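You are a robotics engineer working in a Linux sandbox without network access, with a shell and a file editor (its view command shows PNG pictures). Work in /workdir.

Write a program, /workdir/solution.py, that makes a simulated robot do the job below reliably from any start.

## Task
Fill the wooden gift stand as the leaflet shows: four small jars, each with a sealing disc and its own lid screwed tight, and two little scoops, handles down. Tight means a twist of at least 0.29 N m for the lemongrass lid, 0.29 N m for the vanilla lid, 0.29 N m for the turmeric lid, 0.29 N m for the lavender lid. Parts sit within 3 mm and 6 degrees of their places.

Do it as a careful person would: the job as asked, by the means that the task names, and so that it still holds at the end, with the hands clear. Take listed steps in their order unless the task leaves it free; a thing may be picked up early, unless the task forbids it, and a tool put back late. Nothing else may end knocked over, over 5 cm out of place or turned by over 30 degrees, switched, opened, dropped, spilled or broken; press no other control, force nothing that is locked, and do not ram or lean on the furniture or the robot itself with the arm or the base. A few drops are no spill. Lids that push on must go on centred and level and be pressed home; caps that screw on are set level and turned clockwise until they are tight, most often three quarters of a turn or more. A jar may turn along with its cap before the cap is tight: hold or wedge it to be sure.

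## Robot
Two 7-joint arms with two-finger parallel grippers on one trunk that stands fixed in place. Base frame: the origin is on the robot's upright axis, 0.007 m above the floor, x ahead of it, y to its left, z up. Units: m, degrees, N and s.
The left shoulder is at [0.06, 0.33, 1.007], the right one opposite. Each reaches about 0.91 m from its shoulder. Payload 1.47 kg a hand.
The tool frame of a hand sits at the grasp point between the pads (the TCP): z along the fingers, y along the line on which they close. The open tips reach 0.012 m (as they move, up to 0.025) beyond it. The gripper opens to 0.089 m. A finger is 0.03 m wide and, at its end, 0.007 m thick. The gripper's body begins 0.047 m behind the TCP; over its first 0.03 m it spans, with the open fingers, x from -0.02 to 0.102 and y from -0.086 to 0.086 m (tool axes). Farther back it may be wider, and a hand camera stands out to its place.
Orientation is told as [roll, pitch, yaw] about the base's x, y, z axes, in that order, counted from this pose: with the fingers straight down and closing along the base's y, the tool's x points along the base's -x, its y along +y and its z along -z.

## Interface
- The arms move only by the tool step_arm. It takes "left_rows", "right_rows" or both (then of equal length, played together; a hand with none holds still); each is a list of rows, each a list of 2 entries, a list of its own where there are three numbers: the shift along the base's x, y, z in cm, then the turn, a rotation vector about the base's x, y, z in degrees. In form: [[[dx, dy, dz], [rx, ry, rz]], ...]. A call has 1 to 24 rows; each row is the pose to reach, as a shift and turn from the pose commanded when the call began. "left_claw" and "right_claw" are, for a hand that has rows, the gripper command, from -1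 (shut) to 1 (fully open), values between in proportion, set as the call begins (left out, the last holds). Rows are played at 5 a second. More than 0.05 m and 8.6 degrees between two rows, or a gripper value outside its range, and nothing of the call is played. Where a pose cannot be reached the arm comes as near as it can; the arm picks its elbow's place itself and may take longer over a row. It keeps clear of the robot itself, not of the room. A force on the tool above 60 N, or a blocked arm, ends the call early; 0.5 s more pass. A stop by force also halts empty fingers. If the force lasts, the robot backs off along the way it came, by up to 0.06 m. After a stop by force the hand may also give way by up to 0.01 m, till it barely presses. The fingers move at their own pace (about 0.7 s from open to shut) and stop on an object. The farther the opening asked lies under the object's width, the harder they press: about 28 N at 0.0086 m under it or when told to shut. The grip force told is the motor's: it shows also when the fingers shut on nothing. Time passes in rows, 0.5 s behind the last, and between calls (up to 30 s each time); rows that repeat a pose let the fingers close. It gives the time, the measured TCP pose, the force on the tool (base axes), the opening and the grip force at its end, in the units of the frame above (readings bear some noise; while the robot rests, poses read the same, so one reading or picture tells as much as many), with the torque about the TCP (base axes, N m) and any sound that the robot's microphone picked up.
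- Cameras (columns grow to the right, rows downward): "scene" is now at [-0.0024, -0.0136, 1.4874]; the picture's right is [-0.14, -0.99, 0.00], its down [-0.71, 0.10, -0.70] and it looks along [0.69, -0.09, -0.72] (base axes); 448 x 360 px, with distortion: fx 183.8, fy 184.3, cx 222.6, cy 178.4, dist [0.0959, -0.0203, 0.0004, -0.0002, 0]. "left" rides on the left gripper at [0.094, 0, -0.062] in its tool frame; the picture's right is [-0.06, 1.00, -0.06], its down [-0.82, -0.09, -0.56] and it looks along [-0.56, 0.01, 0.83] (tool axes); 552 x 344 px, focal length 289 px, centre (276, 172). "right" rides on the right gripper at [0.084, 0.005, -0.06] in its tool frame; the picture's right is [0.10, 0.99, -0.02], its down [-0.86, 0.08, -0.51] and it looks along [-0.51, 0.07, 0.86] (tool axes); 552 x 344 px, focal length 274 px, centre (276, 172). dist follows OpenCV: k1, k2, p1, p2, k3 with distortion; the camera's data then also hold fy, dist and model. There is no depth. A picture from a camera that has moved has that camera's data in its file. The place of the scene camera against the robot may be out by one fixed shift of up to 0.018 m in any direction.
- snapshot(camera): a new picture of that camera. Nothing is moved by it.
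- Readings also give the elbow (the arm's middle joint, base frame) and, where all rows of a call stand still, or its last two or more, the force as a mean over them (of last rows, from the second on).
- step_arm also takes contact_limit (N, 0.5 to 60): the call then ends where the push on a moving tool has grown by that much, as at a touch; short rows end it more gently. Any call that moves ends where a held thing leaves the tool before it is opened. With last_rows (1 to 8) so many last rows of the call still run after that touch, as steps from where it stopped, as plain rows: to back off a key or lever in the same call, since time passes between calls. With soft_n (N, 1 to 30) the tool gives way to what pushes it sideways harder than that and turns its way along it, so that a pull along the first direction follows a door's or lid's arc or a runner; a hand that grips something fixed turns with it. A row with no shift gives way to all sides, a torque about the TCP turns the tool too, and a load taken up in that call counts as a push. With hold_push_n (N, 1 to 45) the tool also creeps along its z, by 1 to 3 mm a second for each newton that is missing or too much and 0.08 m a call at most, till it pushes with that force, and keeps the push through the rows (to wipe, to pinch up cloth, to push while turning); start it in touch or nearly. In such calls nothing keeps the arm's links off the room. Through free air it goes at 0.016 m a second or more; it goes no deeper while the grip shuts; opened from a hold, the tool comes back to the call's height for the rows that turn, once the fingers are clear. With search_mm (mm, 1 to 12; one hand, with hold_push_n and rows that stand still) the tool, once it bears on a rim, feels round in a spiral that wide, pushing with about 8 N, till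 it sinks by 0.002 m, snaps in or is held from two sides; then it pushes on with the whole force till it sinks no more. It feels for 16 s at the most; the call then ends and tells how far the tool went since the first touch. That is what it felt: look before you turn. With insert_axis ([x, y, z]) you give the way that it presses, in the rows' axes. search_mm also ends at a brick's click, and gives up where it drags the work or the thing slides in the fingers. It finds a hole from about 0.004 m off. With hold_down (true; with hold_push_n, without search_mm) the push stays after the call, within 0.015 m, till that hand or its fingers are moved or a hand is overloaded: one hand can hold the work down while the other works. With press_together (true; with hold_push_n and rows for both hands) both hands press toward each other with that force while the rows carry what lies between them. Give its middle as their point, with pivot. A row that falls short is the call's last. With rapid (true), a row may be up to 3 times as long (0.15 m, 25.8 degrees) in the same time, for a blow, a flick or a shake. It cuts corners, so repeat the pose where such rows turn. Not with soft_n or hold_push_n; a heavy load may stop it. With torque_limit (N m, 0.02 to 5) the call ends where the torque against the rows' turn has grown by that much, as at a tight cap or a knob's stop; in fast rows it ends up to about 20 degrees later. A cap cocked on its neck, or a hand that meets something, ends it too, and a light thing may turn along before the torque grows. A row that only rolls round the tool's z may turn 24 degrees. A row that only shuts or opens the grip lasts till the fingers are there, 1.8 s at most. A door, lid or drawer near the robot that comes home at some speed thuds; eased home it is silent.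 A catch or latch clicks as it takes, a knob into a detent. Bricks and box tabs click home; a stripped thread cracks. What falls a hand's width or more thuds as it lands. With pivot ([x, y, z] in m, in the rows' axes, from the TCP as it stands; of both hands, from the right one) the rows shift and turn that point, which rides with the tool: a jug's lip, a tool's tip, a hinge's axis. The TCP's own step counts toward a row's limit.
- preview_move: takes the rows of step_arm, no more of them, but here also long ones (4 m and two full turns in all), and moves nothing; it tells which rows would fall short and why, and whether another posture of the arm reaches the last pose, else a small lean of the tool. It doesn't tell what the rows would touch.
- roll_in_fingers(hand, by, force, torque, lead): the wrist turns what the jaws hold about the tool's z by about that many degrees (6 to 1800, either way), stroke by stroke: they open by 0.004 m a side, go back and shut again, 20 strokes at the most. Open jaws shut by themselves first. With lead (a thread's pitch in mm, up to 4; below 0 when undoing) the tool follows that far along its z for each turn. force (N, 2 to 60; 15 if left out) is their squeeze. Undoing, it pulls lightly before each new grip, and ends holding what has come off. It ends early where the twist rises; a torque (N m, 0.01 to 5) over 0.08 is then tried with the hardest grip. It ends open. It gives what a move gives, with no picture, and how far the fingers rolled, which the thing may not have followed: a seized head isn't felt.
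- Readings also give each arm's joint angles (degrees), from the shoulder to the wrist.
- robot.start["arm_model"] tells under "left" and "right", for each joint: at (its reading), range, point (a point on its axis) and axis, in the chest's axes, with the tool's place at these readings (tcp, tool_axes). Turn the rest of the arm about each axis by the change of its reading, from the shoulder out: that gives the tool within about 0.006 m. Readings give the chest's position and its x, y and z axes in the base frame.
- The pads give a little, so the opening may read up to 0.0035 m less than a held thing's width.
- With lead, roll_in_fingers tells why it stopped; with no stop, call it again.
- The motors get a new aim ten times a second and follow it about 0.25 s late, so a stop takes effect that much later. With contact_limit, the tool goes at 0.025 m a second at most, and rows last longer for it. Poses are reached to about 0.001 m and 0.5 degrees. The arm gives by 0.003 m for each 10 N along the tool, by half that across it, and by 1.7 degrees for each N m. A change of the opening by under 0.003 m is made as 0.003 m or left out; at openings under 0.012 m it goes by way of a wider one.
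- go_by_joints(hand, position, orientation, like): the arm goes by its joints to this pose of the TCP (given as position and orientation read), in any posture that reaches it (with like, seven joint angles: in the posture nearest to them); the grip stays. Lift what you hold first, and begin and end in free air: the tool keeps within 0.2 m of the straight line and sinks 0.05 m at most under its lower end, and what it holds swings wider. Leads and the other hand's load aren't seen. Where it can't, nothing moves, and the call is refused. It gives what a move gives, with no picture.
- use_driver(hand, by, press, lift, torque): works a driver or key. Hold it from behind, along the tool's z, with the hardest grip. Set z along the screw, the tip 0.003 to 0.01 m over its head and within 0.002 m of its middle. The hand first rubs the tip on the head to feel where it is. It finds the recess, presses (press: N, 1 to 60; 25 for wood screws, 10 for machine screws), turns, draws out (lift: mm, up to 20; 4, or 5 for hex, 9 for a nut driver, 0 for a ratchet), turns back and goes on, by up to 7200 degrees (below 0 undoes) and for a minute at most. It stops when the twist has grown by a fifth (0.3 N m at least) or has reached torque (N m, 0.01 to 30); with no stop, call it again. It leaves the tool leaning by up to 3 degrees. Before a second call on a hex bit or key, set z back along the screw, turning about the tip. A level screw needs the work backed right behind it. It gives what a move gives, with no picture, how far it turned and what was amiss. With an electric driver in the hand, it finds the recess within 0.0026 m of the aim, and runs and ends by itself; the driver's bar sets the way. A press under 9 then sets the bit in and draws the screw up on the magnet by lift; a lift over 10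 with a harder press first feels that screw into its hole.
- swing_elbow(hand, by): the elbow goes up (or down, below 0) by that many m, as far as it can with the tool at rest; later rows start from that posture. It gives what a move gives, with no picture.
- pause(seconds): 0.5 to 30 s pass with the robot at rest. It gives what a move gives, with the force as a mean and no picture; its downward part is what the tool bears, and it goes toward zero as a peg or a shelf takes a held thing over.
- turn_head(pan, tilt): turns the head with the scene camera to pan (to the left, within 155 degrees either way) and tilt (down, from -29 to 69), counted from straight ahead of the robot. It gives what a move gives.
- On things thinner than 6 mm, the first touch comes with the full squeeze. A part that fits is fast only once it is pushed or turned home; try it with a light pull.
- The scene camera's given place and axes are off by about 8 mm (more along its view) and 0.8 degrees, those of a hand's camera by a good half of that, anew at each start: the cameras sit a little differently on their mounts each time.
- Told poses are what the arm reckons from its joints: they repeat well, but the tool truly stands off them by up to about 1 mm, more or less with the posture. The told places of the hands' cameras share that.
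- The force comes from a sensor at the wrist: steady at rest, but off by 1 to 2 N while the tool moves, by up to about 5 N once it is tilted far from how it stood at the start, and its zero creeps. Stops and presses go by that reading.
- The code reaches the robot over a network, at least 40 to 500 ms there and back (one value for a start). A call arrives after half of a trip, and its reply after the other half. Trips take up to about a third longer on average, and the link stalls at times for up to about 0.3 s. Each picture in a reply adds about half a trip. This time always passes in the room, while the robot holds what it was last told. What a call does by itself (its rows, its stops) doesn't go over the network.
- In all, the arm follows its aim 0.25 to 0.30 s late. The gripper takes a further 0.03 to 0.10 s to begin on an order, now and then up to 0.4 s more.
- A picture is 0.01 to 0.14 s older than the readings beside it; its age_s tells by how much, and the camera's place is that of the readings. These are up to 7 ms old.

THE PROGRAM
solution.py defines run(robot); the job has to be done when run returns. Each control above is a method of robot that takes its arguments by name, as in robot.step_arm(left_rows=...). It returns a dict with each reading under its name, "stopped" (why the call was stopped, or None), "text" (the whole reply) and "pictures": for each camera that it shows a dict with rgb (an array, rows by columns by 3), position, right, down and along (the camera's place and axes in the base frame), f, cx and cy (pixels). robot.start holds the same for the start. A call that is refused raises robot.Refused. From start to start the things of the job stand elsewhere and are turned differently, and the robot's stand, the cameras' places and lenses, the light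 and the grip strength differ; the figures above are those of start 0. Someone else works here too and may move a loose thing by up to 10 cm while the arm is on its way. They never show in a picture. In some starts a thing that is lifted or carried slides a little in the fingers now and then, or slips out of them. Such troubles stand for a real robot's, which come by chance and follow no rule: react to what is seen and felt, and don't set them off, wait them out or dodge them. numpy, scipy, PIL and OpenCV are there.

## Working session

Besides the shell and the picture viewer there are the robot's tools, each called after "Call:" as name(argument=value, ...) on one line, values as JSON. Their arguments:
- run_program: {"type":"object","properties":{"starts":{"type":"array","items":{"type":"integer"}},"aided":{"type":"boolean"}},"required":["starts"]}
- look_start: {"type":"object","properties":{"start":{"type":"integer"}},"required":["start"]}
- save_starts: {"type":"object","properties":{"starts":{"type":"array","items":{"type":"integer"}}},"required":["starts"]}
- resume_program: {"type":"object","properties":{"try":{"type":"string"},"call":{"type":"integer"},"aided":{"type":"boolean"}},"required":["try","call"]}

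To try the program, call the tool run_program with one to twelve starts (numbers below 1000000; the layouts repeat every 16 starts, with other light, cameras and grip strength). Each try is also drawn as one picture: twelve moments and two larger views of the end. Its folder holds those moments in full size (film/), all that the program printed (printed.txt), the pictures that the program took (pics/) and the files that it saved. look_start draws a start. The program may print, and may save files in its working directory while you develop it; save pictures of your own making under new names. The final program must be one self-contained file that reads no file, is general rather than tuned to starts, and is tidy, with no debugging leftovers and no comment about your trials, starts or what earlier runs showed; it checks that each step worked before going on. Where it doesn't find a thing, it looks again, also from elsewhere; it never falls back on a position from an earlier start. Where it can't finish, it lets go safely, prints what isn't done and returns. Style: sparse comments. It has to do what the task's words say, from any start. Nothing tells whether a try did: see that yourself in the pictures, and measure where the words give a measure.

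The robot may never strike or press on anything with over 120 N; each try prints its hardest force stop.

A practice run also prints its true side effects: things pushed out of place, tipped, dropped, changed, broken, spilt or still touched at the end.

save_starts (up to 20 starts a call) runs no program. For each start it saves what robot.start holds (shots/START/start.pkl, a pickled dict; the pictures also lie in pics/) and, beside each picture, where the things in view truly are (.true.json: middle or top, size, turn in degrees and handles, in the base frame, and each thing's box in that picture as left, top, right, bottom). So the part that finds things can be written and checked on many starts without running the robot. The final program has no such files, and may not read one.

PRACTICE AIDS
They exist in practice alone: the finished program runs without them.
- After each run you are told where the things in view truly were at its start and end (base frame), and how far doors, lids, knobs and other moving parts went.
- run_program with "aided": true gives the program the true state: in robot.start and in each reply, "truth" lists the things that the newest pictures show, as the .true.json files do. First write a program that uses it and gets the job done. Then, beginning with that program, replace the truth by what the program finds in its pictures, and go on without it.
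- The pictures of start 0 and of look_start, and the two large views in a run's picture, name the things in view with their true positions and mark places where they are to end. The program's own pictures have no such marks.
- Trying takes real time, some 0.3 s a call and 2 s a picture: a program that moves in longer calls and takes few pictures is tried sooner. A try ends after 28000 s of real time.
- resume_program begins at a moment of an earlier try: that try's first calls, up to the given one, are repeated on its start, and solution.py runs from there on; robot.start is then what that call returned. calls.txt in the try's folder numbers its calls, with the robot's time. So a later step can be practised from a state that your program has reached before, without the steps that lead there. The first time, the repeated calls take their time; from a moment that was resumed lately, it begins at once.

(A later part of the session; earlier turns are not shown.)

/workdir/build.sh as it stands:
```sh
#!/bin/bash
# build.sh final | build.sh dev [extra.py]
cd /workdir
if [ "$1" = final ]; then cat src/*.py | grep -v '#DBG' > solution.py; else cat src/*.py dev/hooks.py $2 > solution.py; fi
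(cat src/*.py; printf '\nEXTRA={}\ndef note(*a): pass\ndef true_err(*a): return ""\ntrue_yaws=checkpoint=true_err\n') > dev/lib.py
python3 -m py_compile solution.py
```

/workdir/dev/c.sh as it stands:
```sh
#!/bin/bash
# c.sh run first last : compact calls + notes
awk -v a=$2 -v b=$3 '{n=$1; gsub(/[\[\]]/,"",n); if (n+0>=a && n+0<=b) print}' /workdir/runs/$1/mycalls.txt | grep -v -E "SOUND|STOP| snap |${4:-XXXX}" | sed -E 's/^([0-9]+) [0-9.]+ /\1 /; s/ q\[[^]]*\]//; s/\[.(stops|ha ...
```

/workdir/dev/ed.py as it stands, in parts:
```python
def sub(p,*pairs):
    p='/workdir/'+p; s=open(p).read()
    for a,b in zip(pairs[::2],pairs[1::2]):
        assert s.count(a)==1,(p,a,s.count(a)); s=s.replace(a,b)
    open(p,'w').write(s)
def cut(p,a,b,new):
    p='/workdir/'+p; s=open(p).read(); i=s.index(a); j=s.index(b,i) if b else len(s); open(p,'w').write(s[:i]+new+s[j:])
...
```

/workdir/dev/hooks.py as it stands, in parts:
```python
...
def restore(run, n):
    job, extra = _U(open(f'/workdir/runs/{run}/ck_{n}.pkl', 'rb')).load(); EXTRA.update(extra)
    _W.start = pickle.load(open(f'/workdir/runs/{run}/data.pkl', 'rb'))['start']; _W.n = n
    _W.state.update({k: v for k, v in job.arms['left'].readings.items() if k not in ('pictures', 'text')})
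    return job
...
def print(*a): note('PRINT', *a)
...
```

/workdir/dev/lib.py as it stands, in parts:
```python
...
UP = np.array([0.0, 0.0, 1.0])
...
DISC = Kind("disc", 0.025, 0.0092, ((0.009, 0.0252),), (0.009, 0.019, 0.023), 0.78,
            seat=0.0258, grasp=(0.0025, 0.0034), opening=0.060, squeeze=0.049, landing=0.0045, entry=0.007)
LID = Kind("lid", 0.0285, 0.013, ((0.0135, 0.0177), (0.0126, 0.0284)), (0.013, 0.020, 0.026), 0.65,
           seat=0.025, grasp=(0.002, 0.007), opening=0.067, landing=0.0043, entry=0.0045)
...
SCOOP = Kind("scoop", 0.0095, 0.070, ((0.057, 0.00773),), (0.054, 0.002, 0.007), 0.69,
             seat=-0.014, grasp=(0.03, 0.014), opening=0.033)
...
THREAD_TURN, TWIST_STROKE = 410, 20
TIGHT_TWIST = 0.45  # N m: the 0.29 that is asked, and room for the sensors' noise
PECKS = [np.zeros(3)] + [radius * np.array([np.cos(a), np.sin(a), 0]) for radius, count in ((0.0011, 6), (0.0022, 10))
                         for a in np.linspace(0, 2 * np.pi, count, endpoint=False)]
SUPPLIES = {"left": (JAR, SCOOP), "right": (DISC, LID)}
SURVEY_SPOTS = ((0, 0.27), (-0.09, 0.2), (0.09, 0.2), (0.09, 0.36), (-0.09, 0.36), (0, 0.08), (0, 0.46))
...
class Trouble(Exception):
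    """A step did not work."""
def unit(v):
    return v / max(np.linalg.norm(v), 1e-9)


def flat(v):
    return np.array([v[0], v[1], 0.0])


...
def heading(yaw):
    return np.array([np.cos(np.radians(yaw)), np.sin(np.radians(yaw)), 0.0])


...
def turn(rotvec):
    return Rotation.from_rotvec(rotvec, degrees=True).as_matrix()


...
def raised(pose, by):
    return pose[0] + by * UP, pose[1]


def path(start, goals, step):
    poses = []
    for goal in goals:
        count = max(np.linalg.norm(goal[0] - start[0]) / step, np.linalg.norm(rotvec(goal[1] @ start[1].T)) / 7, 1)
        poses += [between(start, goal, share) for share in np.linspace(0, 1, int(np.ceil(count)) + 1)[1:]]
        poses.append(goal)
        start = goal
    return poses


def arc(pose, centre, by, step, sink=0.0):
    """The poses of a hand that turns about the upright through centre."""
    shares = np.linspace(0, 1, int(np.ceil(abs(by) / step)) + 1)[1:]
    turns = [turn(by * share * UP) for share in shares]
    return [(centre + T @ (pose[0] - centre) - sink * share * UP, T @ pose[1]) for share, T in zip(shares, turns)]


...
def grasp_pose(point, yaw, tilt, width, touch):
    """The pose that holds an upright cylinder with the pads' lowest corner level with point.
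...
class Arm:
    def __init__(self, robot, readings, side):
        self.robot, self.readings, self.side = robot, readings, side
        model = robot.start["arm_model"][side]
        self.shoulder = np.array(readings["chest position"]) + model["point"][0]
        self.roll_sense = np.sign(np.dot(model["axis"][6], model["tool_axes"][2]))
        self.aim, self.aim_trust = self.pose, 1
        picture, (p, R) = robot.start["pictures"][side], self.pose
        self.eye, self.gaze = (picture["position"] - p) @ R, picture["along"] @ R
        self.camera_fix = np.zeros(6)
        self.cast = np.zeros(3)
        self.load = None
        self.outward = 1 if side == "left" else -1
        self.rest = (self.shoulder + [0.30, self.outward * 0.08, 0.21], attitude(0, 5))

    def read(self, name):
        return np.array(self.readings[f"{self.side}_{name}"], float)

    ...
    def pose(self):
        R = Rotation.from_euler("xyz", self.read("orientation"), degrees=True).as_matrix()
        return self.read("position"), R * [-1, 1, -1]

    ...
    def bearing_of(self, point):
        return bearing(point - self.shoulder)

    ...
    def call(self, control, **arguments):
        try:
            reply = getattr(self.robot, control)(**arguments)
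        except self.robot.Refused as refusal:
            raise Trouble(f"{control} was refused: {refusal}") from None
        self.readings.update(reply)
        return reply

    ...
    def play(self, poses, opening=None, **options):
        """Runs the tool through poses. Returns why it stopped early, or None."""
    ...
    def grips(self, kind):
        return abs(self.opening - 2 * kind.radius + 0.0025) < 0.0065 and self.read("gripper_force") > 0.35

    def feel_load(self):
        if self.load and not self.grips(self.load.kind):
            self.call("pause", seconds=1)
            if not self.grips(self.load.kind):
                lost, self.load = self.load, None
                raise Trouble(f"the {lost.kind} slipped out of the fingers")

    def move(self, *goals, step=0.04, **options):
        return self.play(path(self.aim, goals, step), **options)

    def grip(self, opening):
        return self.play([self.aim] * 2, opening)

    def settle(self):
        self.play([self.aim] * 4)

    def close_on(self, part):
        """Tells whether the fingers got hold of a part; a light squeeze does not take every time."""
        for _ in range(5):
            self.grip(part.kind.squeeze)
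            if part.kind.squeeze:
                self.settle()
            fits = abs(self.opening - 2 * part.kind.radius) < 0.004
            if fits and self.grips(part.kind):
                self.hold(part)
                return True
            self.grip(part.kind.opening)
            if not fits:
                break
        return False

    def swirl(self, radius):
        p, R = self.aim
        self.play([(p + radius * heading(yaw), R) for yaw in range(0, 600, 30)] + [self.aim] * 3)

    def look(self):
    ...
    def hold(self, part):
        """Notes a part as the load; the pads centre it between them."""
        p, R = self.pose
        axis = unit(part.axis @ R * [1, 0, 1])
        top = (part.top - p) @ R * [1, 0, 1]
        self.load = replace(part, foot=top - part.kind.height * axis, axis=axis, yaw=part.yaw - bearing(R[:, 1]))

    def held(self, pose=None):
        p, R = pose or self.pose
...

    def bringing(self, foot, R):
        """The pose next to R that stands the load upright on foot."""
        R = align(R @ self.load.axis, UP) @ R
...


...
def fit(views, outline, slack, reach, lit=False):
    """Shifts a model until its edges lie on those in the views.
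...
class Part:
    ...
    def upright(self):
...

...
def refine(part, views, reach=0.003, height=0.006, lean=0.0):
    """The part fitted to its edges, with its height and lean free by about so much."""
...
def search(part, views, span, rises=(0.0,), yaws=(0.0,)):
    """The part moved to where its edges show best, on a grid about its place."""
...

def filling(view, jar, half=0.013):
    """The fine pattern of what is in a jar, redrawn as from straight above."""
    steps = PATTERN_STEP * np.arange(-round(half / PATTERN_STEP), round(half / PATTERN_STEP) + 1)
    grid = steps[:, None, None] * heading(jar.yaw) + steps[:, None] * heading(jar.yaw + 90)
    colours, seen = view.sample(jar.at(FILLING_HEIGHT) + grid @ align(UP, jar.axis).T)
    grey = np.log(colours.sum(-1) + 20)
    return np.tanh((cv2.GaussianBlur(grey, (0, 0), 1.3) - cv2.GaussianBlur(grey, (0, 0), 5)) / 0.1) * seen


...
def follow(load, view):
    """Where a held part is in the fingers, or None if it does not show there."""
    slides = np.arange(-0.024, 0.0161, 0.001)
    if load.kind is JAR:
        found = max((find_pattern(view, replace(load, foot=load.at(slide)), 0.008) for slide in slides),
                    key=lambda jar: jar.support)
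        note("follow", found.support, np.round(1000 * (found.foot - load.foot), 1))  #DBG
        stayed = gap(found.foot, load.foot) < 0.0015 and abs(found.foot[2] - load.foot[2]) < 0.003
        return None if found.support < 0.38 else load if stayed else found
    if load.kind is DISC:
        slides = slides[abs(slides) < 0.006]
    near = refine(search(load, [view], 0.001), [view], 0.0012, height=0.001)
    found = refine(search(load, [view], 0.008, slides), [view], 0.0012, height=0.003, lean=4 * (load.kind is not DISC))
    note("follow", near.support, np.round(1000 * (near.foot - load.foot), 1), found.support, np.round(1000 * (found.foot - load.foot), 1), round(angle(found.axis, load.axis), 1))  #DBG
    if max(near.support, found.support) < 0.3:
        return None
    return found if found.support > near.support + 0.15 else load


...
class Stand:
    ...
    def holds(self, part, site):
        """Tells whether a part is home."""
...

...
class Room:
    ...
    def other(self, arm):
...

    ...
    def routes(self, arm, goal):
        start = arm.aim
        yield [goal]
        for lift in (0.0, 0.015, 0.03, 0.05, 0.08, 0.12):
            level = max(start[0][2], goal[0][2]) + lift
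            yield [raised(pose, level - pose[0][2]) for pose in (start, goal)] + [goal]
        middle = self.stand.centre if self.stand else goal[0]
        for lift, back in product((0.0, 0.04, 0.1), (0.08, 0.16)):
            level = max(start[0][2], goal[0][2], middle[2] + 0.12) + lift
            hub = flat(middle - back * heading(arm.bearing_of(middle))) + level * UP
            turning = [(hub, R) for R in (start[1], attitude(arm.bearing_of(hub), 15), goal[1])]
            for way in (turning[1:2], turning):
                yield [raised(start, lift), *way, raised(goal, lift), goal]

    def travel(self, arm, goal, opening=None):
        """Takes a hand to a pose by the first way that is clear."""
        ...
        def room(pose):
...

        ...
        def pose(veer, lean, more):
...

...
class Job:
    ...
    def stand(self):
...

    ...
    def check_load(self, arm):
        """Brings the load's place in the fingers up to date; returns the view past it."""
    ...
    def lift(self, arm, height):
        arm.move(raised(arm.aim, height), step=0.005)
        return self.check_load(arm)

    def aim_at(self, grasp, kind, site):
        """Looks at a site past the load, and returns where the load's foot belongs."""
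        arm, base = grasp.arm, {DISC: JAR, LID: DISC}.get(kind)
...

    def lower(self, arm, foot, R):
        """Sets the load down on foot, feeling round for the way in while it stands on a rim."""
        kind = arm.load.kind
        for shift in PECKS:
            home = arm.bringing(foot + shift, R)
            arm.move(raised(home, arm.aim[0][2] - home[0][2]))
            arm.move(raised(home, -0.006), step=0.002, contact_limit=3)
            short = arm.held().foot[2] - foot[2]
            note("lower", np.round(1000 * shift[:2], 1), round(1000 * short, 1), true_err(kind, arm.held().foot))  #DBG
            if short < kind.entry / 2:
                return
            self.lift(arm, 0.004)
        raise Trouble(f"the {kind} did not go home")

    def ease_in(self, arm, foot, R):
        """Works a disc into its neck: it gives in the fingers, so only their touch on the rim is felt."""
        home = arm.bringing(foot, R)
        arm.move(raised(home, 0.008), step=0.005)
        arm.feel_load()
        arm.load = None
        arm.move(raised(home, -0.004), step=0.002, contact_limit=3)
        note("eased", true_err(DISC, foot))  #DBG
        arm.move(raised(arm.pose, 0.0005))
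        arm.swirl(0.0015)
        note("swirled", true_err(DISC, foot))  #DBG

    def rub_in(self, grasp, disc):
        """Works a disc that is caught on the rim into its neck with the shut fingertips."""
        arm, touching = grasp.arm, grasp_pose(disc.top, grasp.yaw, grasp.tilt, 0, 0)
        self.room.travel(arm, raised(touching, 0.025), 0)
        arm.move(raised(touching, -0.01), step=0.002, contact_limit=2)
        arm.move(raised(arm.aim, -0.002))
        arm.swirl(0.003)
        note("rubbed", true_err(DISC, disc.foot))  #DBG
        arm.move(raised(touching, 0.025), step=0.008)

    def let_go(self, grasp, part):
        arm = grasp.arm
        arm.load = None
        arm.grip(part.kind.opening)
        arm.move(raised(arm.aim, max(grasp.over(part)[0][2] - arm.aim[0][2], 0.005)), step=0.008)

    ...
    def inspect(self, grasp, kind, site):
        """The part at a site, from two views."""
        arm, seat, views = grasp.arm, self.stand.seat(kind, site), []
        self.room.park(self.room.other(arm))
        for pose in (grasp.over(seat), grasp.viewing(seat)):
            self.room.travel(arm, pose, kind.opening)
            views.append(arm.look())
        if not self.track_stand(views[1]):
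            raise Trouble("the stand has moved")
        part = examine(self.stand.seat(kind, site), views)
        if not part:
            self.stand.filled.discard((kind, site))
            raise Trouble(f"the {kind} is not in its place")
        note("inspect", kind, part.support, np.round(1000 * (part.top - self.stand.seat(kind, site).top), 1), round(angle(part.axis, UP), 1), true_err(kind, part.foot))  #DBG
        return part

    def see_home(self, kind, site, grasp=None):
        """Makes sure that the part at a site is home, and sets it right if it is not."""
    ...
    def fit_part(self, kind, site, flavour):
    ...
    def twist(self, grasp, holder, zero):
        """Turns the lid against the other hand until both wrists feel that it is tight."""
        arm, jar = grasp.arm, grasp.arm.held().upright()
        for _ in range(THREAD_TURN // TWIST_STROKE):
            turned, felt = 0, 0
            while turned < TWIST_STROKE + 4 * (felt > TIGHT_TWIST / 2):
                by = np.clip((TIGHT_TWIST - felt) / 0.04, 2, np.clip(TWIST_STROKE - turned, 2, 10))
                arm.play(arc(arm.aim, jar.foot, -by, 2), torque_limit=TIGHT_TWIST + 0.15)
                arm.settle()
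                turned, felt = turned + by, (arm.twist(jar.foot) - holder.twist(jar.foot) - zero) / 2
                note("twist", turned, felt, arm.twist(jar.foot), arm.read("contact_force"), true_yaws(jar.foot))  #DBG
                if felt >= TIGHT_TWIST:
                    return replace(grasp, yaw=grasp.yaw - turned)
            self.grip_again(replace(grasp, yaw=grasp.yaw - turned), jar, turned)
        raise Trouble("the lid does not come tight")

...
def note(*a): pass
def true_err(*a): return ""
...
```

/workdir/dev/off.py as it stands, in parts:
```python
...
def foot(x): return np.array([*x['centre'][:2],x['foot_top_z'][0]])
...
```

View /workdir/tmp/a.png

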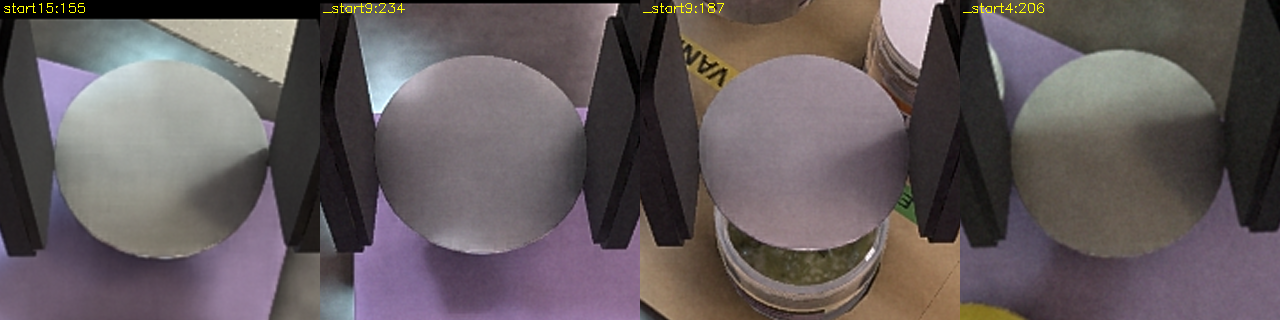

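```bash
cd /workdir && cat dev/ed.py && rm -rf src_v3 && cp -r src src_v3 && cat > tmp/ed1.py <<'E'
import sys; sys.path.insert(0,'dev')
from ed import *
sub(A, '''TIGHT_TWIST = 0.45  # N m: the 0.29 that is asked, and room for the sensors' noise
PECKS = [np.zeros(3)] + [radius * np.array([np.cos(a), np.sin(a), 0]) for radius, count in ((0.0011, 6), (0.0022, 10))
                         for a in np.linspace(0, 2 * np.pi, count, endpoint=False)]
''', '''TIGHT_TWIST = 0.42  # N m: the 0.29 that is asked, and room for the sensors' noise
MOST_TWIST = 0.9
''',
'''        self.load = None
        self.outward''', '''        self.load, self.squint = None, 0.0
        self.outward''',
'''        return abs(self.opening - 2 * kind.radius + 0.0025) < 0.0065 and self.read("gripper_force") > 0.35

    def feel_load(self):
        if self.load and not self.grips(self.load.kind):
            self.call("pause", seconds=1)
            if not self.grips(self.load.kind):
                lost, self.load = self.load, None
                raise Trouble(f"the {lost.kind} slipped out of the fingers")
''', '''        return abs(self.opening - 2 * kind.radius) < 0.004 and self.read("gripper_force") > 0.35

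    def feel_load(self):
        if self.load and self.opening < 2 * self.load.kind.radius - 0.009:
            lost, self.load = self.load, None
            raise Trouble(f"the {lost.kind} slipped out of the fingers")
''',
'''        for _ in range(5):
            self.grip(part.kind.squeeze)
            if part.kind.squeeze:
                self.settle()
            fits = abs(self.opening - 2 * part.kind.radius) < 0.004
            if fits and self.grips(part.kind):
                self.hold(part)
                return True
            self.grip(part.kind.opening)
            if not fits:
                break
        return False

    def swirl(self, radius):
        p, R = self.aim
        self.play([(p + radius * heading(yaw), R) for yaw in range(0, 600, 30)] + [self.aim] * 3)
''', '''        kind = part.kind
        for _ in range(5 if kind.squeeze else 1):
            if kind.squeeze:
                self.grip(kind.squeeze + 0.004)
            self.grip(kind.squeeze)
            if kind.squeeze:
                self.settle()
            if self.grips(kind):
                self.hold(part)
                return True
        self.grip(kind.opening)
        return False

    def swirl(self, pose, radius):
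        self.play([pose] + [(pose[0] + radius * heading(yaw), pose[1]) for yaw in range(0, 440, 24)] + [pose] * 2)
''',
'''        """Notes a part as the load; the pads centre it between them."""
        p, R = self.pose
        axis = unit(part.axis @ R * [1, 0, 1])
        top = (part.top - p) @ R * [1, 0, 1]
''', '''        """Notes a part as the load. The pads centre it, so what it seems to be off is the camera's squint."""
        p, R = self.pose
        axis, top = unit(part.axis @ R * [1, 0, 1]), (part.top - p) @ R
        self.squint, top[1] = top[1], 0.0
''')
sub(C, '''    return found if found.support > near.support + 0.15 else load
''', '''    return found if found.support > near.support + 0.1 else near
''',
'''def filling(view''', '''def search_leaning(part, views, span, rises, leans):
    """The part fitted to its edges when it may lean any way by about one of these angles."""
    axes = [turn(lean * heading(yaw)) @ UP for lean in leans for yaw in np.arange(0, 360, 360 / (0.6 * lean + 1))]
    guesses = [search(replace(part, foot=part.top - part.kind.height * axis, axis=axis), views, span, rises)
               for axis in axes]
    fits = [refine(guess, views, 0.0015, lean=5) for guess in sorted(guesses, key=lambda p: -p.support)[:4]]
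    return max(fits, key=lambda fit: fit.support + search(fit, views, 0).support)


def filling(view''')
sub(D, '''        start = arm.aim
        yield [goal]
''', '''        start = arm.aim
        if not arm.load:
            yield [goal]
''')
cut(E, '    def lower(self', '    def ease_in', '''    def lower(self, arm, foot, R):
        """Sets the load down on foot; while it stands on a rim, it is slid round in widening circles."""
        kind, home = arm.load.kind, arm.bringing(foot, R)
        arm.move(level(home, arm.aim))
        for radius in np.arange(0, 0.0037, 0.0006):
            if radius:
                arm.swirl(raised(level(home, arm.pose), -0.002), radius)
            arm.move(raised(home, -0.006), step=0.002, contact_limit=3)
            arm.feel_load()
            short = arm.held().foot[2] - foot[2]
            note("lower", round(1000 * radius, 1), round(1000 * short, 1), true_err(kind, arm.held().foot))  #DBG
            if short < kind.entry / 2:
                return
        self.lift(arm, 0.02)
        raise Trouble(f"the {kind} did not go home")

''')
sub(E, '''        arm.move(raised(arm.pose, 0.0005))
        arm.swirl(0.0015)
''', '''        arm.swirl(raised(level(home, arm.pose), 0.0005), 0.0015)
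''',
'''            self.check_load(arm)
        if kind is DISC:
''', '''            self.check_load(arm)
            foot -= arm.squint * R[:, 1]
        if kind is DISC:
''',
'''                by = np.clip((TIGHT_TWIST - felt) / 0.04, 2, np.clip(TWIST_STROKE - turned, 2, 10))
                arm.play(arc(arm.aim, jar.foot, -by, 2), torque_limit=TIGHT_TWIST + 0.15)
''', '''                by = np.clip((TIGHT_TWIST - felt) / 0.05, 2, np.clip(TWIST_STROKE - turned, 2, 8))
                stopped = arm.play(arc(arm.aim, jar.foot, -by, 2), torque_limit=MOST_TWIST) or ""
''',
'''                if felt >= TIGHT_TWIST:
                    return replace(grasp, yaw=grasp.yaw - turned)
''', '''                if felt >= TIGHT_TWIST or "torque" in stopped:
                    return replace(grasp, yaw=grasp.yaw - turned)
            self.check_load(arm)
            jar = arm.held().upright()
''',
'''        note("inspect", kind, part.support''', '''        if kind is not SCOOP and not self.stand.holds(part, site):
            leaning = search_leaning(part, views, 0.005, np.arange(-0.004, 0.0061, 0.002), (0, 10, 20, 30))
            part = part if self.stand.holds(leaning, site) else leaning
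        note("inspect", kind, part.support''')
cut(E, '    def rub_in(self', '    def let_go', '''    def rub_in(self, grasp, disc):
        """Draws the raised side of a disc off the rim with the shut fingertips."""
        arm, downhill = grasp.arm, unit(flat(disc.axis))
        touching = grasp_pose(disc.top - 0.015 * downhill, grasp.yaw, grasp.tilt, 0, 0)
        self.room.travel(arm, raised(touching, 0.03), 0)
        arm.move(raised(touching, -0.01), step=0.002, contact_limit=3)
        p, R = raised(arm.pose, -0.002)
        arm.move((p, R))
        arm.swirl((p + 0.002 * downhill, R), 0.002)
        note("rubbed", true_err(DISC, disc.foot))  #DBG
        arm.move(raised(touching, 0.03), step=0.008)

''')
sub(A, '''def path(start''', '''def level(pose, other):
    return raised(pose, other[0][2] - pose[0][2])


def path(start''')
sub(D, '''            level = max(start[0][2], goal[0][2]) + lift
            yield [raised(pose, level - pose[0][2]) for pose in (start, goal)] + [goal]
''', '''            height = max(start[0][2], goal[0][2]) + lift
            yield [raised(pose, height - pose[0][2]) for pose in (start, goal)] + [goal]
''', '''            level = max(start[0][2], goal[0][2], middle[2] + 0.12) + lift
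            hub = flat(middle - back * heading(arm.bearing_of(middle))) + level * UP''', '''            height = max(start[0][2], goal[0][2], middle[2] + 0.12) + lift
            hub = flat(middle - back * heading(arm.bearing_of(middle))) + height * UP''')
E
python3 tmp/ed1.py && sed -i 's/def level(pose/def levelled(pose/; s/\blevel(home/levelled(home/' src/*.py && cat > tmp/x2.py <<'E'

def dev_run(robot):
    job = restore('020_start0', 276); job.unsure = False
    site = job.stand.sites['lemongrass']
    try: job.see_home(DISC, site)
    except Trouble as t: note('TROUBLE', t)
    for f in ('turmeric',):
        job.fit_part(LID, job.stand.sites[f], f)
E
./build.sh dev tmp/x2.py
```

```text
def sub(p,*pairs):
    p='/workdir/'+p; s=open(p).read()
    for a,b in zip(pairs[::2],pairs[1::2]):
        assert s.count(a)==1,(p,a,s.count(a)); s=s.replace(a,b)
    open(p,'w').write(s)
def cut(p,a,b,new):
    p='/workdir/'+p; s=open(p).read(); i=s.index(a); j=s.index(b,i) if b else len(s); open(p,'w').write(s[:i]+new+s[j:])
A,B,C,D,E=('src/'+n+'.py' for n in ('a_core','b_vision','c_things','d_room','e_job'))
```

Call:
resume_program(try="020_start0", call=276, aided=true)

```text
start 0: the program ran to its end; ended at 588 s after 65 calls; force stops 0; side effects: none; picture: runs/022_start0/film.png
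truly, at the start (base frame, m): gift stand middle [0.559, -0.079, 0.902], turned -101.0 degrees; small lemongrass jar middle [0.653, 0.252, 0.924], turned 29.0 degrees; sealing disc middle [0.529, -0.284, 0.905], turned -179.0 degrees; small vanilla jar middle [0.597, 0.147, 0.924], turned -115.0 degrees; sealing disc middle [0.529, -0.352, 0.905], turned -179.0 degrees; small turmeric jar middle [0.522, 0.179, 0.924], turned -84.0 degrees; sealing disc middle [0.53, -0.42, 0.905], turned -179.0 degrees; small lavender jar middle [0.53, 0.281, 0.924], turned 40.0 degrees; sealing disc middle [0.531, -0.489, 0.905], turned -179.0 degrees; little wooden scoop middle [0.497, 0.116, 0.936], turned -65.0 degrees; little wooden scoop middle [0.653, 0.08, 0.928], turned -167.0 degrees; lemongrass lid middle [0.622, -0.344, 0.907], turned 14.0 degrees; vanilla lid middle [0.633, -0.416, 0.907], turned 44.0 degrees; turmeric lid middle [0.596, -0.497, 0.907], turned 14.0 degrees; lavender lid middle [0.595, -0.279, 0.907], turned -58.0 degrees; jar board middle [0.556, 0.188, 0.901], turned -103.0 degrees
truly, at the end (base frame, m): gift stand middle [0.56, -0.08, 0.902], turned -101.0 degrees; small lemongrass jar middle [0.609, -0.047, 0.922], turned -22.0 degrees; sealing disc middle [0.527, -0.029, 0.941], turned 122.0 degrees; small vanilla jar middle [0.593, -0.13, 0.922], turned 175.0 degrees; sealing disc middle [0.61, -0.047, 0.941], turned 173.0 degrees; small turmeric jar middle [0.527, -0.03, 0.922], turned -79.0 degrees; small lavender jar middle [0.509, -0.113, 0.922], turned -101.0 degrees; little wooden scoop middle [0.497, 0.116, 0.936], turned -65.0 degrees; little wooden scoop middle [0.653, 0.08, 0.928], turned -167.0 degrees; lemongrass lid middle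 [0.622, -0.344, 0.907], turned 14.0 degrees; vanilla lid middle [0.633, -0.416, 0.907], turned 44.0 degrees; turmeric lid middle [0.527, -0.03, 0.942], turned -6.0 degrees; lavender lid middle [0.595, -0.279, 0.907], turned -58.0 degrees; jar board middle [0.556, 0.188, 0.901], turned -103.0 degrees; tare key middle [0.841, 0.028, 0.957], slid to -0.0 (shut 0.0, open 0.002); jar leaflet middle [0.583, 0.53, 1.025], turned -92.0 degrees
truly, parts that move: tare key slides from 0 (shut) to 2 (open) mm: -0 at the start, -0 to -0 on the way, -0 at the end
```

```bash
cd /workdir && dev/c.sh 022_start0 280 320 "examine|speckle|track" | sed -E 's/\[[-0-9. ]*\] F/F/; s/ T-?[0-9.]+ w[^ ]*//'
```

```text
[280] inspect disc .7083 [-.4 -1.1 8. ] 9.7000 ERR [-.7 -1.7 8.3] t18 seal
281 r [3 -1.0] [.6026 -.0578 1.0108] F[-.5 .6 .1] aling disc [.608 -.048 .948] y170 t18 
282 r [3 21] [.6032 -.057 .9809] F[-.2 .9 1.0] aling disc [.608 -.047 .947] y172 t7 row 19  TOUCH
283 r [2] [.6031 -.0576 .9801] F[-.8 1.5 2.6] aling disc [.608 -.048 .947] y172 t8 
284 r [22] [.6048 -.0565 .9791] F[-.6 .3 -.1] aling disc [.609 -.047 .941] y173 t0 
[284] rubbed ERR [-1.7 -2.7 7.3] t0 seal
285 r [6] [.6031 -.0579 1.0115] F[-.7 .4 -.3] aling disc [.609 -.047 .941] y173 t0 
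286 r [2 .348] [.6103 -.0478 .9889] F[-.8 .5 .4] aling disc [.609 -.047 .941] y173 t0 
288 r [3 .348] [.5502 -.0542 1.0124] F[-.6 .7 .1] aling disc [.526 -.03 .941] y170 t0 
[289] inspect disc .6319 [ .1 -.3 .2] .0000 ERR [-.3 -.6 -.5] t0 seal
[289] plan lid turmeric right 20 -20 10 .0000 3.5000 clear 15.3000
290 r [13] [.3595 -.4099 1.2169] F[-.5 .6 -.2] 
291 r go_by_joints [[.36 -.41 1.217] [.0 5.0 180.0] [0 0 0 90 0 90 0]] [.3604 -.41 1.2166] F[-.3 .7 -.2] 
292 r [9 .506] [.5397 -.4726 .9807] F[-.2 .5 .3] aling disc [.531 -.489 .905] y-179 t0 
294 r [3] [.5944 -.4978 .9558] F[-.6 .7 .3] rmeric lid [.596 -.497 .907] y14 t0 
[295] take lid 1.0000 .6562 .0000 ERR [ .2 -.8 .5] t0 turm
296 r [2] [.5946 -.4973 .9574] F[-.5 .7 .1] rmeric lid [.596 -.497 .907] y14 t0 
297 r [4 7] [.5946 -.4974 .9278] F[-.6 .4 -.1] rmeric lid [.596 -.497 .907] y14 t0 
298 r [2 -1.0] [.5946 -.4974 .9281] F[-.3 .3 .1] rmeric lid [.596 -.498 .907] y14 t0 
299 r [7] [.5944 -.4972 .9528] F[-.7 1.0 .0] rmeric lid [.596 -.498 .932] y14 t0 
[300] follow .7847 [ .4 .1 -.3] .7847 [ .4 .1 -.2] .2000
[300] load lid ERR [ .2 0. -.2] t0 turm
301 r [24] [.4669 -.0345 1.0123] F[-.4 .4 .4] rmeric lid [.469 -.035 .991] y44 t0 
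302 r [3] [.4669 -.035 1.0122] F[-.8 .6 .3] rmeric lid [.469 -.035 .991] y44 t0 
[303] follow .7361 [.2 .1 0. ] .7847 [ 0. .3 -.1] .8000
[303] load lid ERR [-.1 .3 .3] t0 turm
[303] under 1.0000 [.9 .5] ERR [-.6 -.9 37.3] t0 turm
304 r [8] [.5241 -.0305 .992] F[-.2 1.0 .1] rmeric lid [.526 -.03 .971] y44 t0 
[305] follow .7361 [-.3 .5 -0. ] .7292 [-.4 .5 -.1] .3000
[305] load lid ERR [-0. -.1 .1] t0 turm
306 r [2] [.525 -.0305 .9921] F[-.3 1.1 .2] rmeric lid [.527 -.03 .971] y44 t0 
307 r [3 17] [.5246 -.0307 .9734] F[-1.0 .5 1.0] rmeric lid [.526 -.03 .952] y44 t0 row 12  TOUCH
[307] lower .0000 5.7000 ERR [ .5 -.3 -.5] t0 turm
308 r [22] [.525 -.0304 .9734] F[-.6 .9 3.1] rmeric lid [.527 -.03 .952] y44 t0 
309 r [3 6] [.525 -.0306 .9734] F[-.5 .4 .8] rmeric lid [.527 -.03 .952] y44 t0 row 3  TOUCH
[309] lower .6000 5.7000 ERR [-.1 -.3 -.5] t0 turm
310 r [22] [.525 -.031 .9734] F[.6 1.2 3.6] rmeric lid [.527 -.031 .952] y44 t0 
311 r [3 6] [.5247 -.0309 .9734] F[-.8 .7 1.3] rmeric lid [.527 -.031 .952] y44 t0 row 3  TOUCH
[311] lower 1.2000 5.7000 ERR [-.4 .4 -.5] t0 turm
312 r [22] [.5242 -.0308 .9709] F[-.8 .7 -.4] rmeric lid [.526 -.031 .95] y43 t0 
313 r [3 6] [.5245 -.0306 .9679] F[-.5 .7 .6] rmeric lid [.526 -.031 .947] y43 t0 row 4  TOUCH
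[313] lower 1.8000 .2000 ERR [ .4 .6 -0. ] t0 turm
314 r [16] [.5263 -.0282 .9668] F[-.8 -.7 11.0] rmeric lid [.527 -.03 .946] y-46 t0 
[314] stroke 320 [-.8 -.7 11. ] .0618 ERR [-.6 -.4 0. ] t0 turm jar-36 lid-46
315 r [3] [.5262 -.0291 .9669] F[-.4 .2 .8] rmeric lid [.527 -.031 .946] y-46 t0 
316 r [2 .506] [.5262 -.029 .9669] F[-.6 .1 .3] rmeric lid [.527 -.031 .946] y-46 t0 
317 r [15] [.5249 -.0306 .9661] F[-.5 .4 .3] rmeric lid [.527 -.031 .946] y-46 t0 
318 r [2 -1.0] [.5251 -.0308 .9664] F[-.7 .7 .5] rmeric lid [.527 -.031 .946] y-46 t0 
319 r [17] [.5265 -.0283 .9653] F[-2.9 -.9 15.7] rmeric lid [.527 -.03 .945] y-136 t0 
[319] stroke 230 [-2.9 -.9 15.7] .0458 ERR [-.6 -.4 .1] t0 turm jar-37 lid-136
320 r [3] [.5261 -.0291 .9655] F[-.8 .4 .9] rmeric lid [.526 -.031 .945] y-136 t0 
```

```bash
cd /workdir && cat > dev/sum.py <<'E'
# sum.py runs... : one block for each run
import sys,re,pickle,numpy as np
for run in sys.argv[1:]:
    L=open(run+'/log.txt').read().split('\n'); row=''; bad=[]; kind=''
    for l in L:
        w=l.split()
        if len(w)<2: continue
        if w[1]=='plan': kind=w[2]; row+=' '+kind[0].upper()
        if w[1]=='twistplan': kind='closed'; row+=' T'
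        if w[1]=='lower' and float(w[2])>0: row+='o'
        if w[1]=='swirled': row+=w[-2][1:]
        if w[1]=='rubbed': row+='r'
        if w[1]=='STOP': row+='!' if 'left the tool' in l else 'q' if 'torque' in l else '#'
        if w[1] in('TROUBLE','CRASH','SOUND','tight','COUNT','DROP') or w[1]=='STOP' and 'left the tool' not in l and 'torque' not in l: bad.append(l[:130])
        if w[1]=='PRINT' and w[2] in('Not','The'): row+=' | '+' '.join(w[2:])[:80]
    print('##',run[5:],row); [print('   ',b) for b in bad[:8]]
E
./build.sh dev
```

```text
(no output)
```

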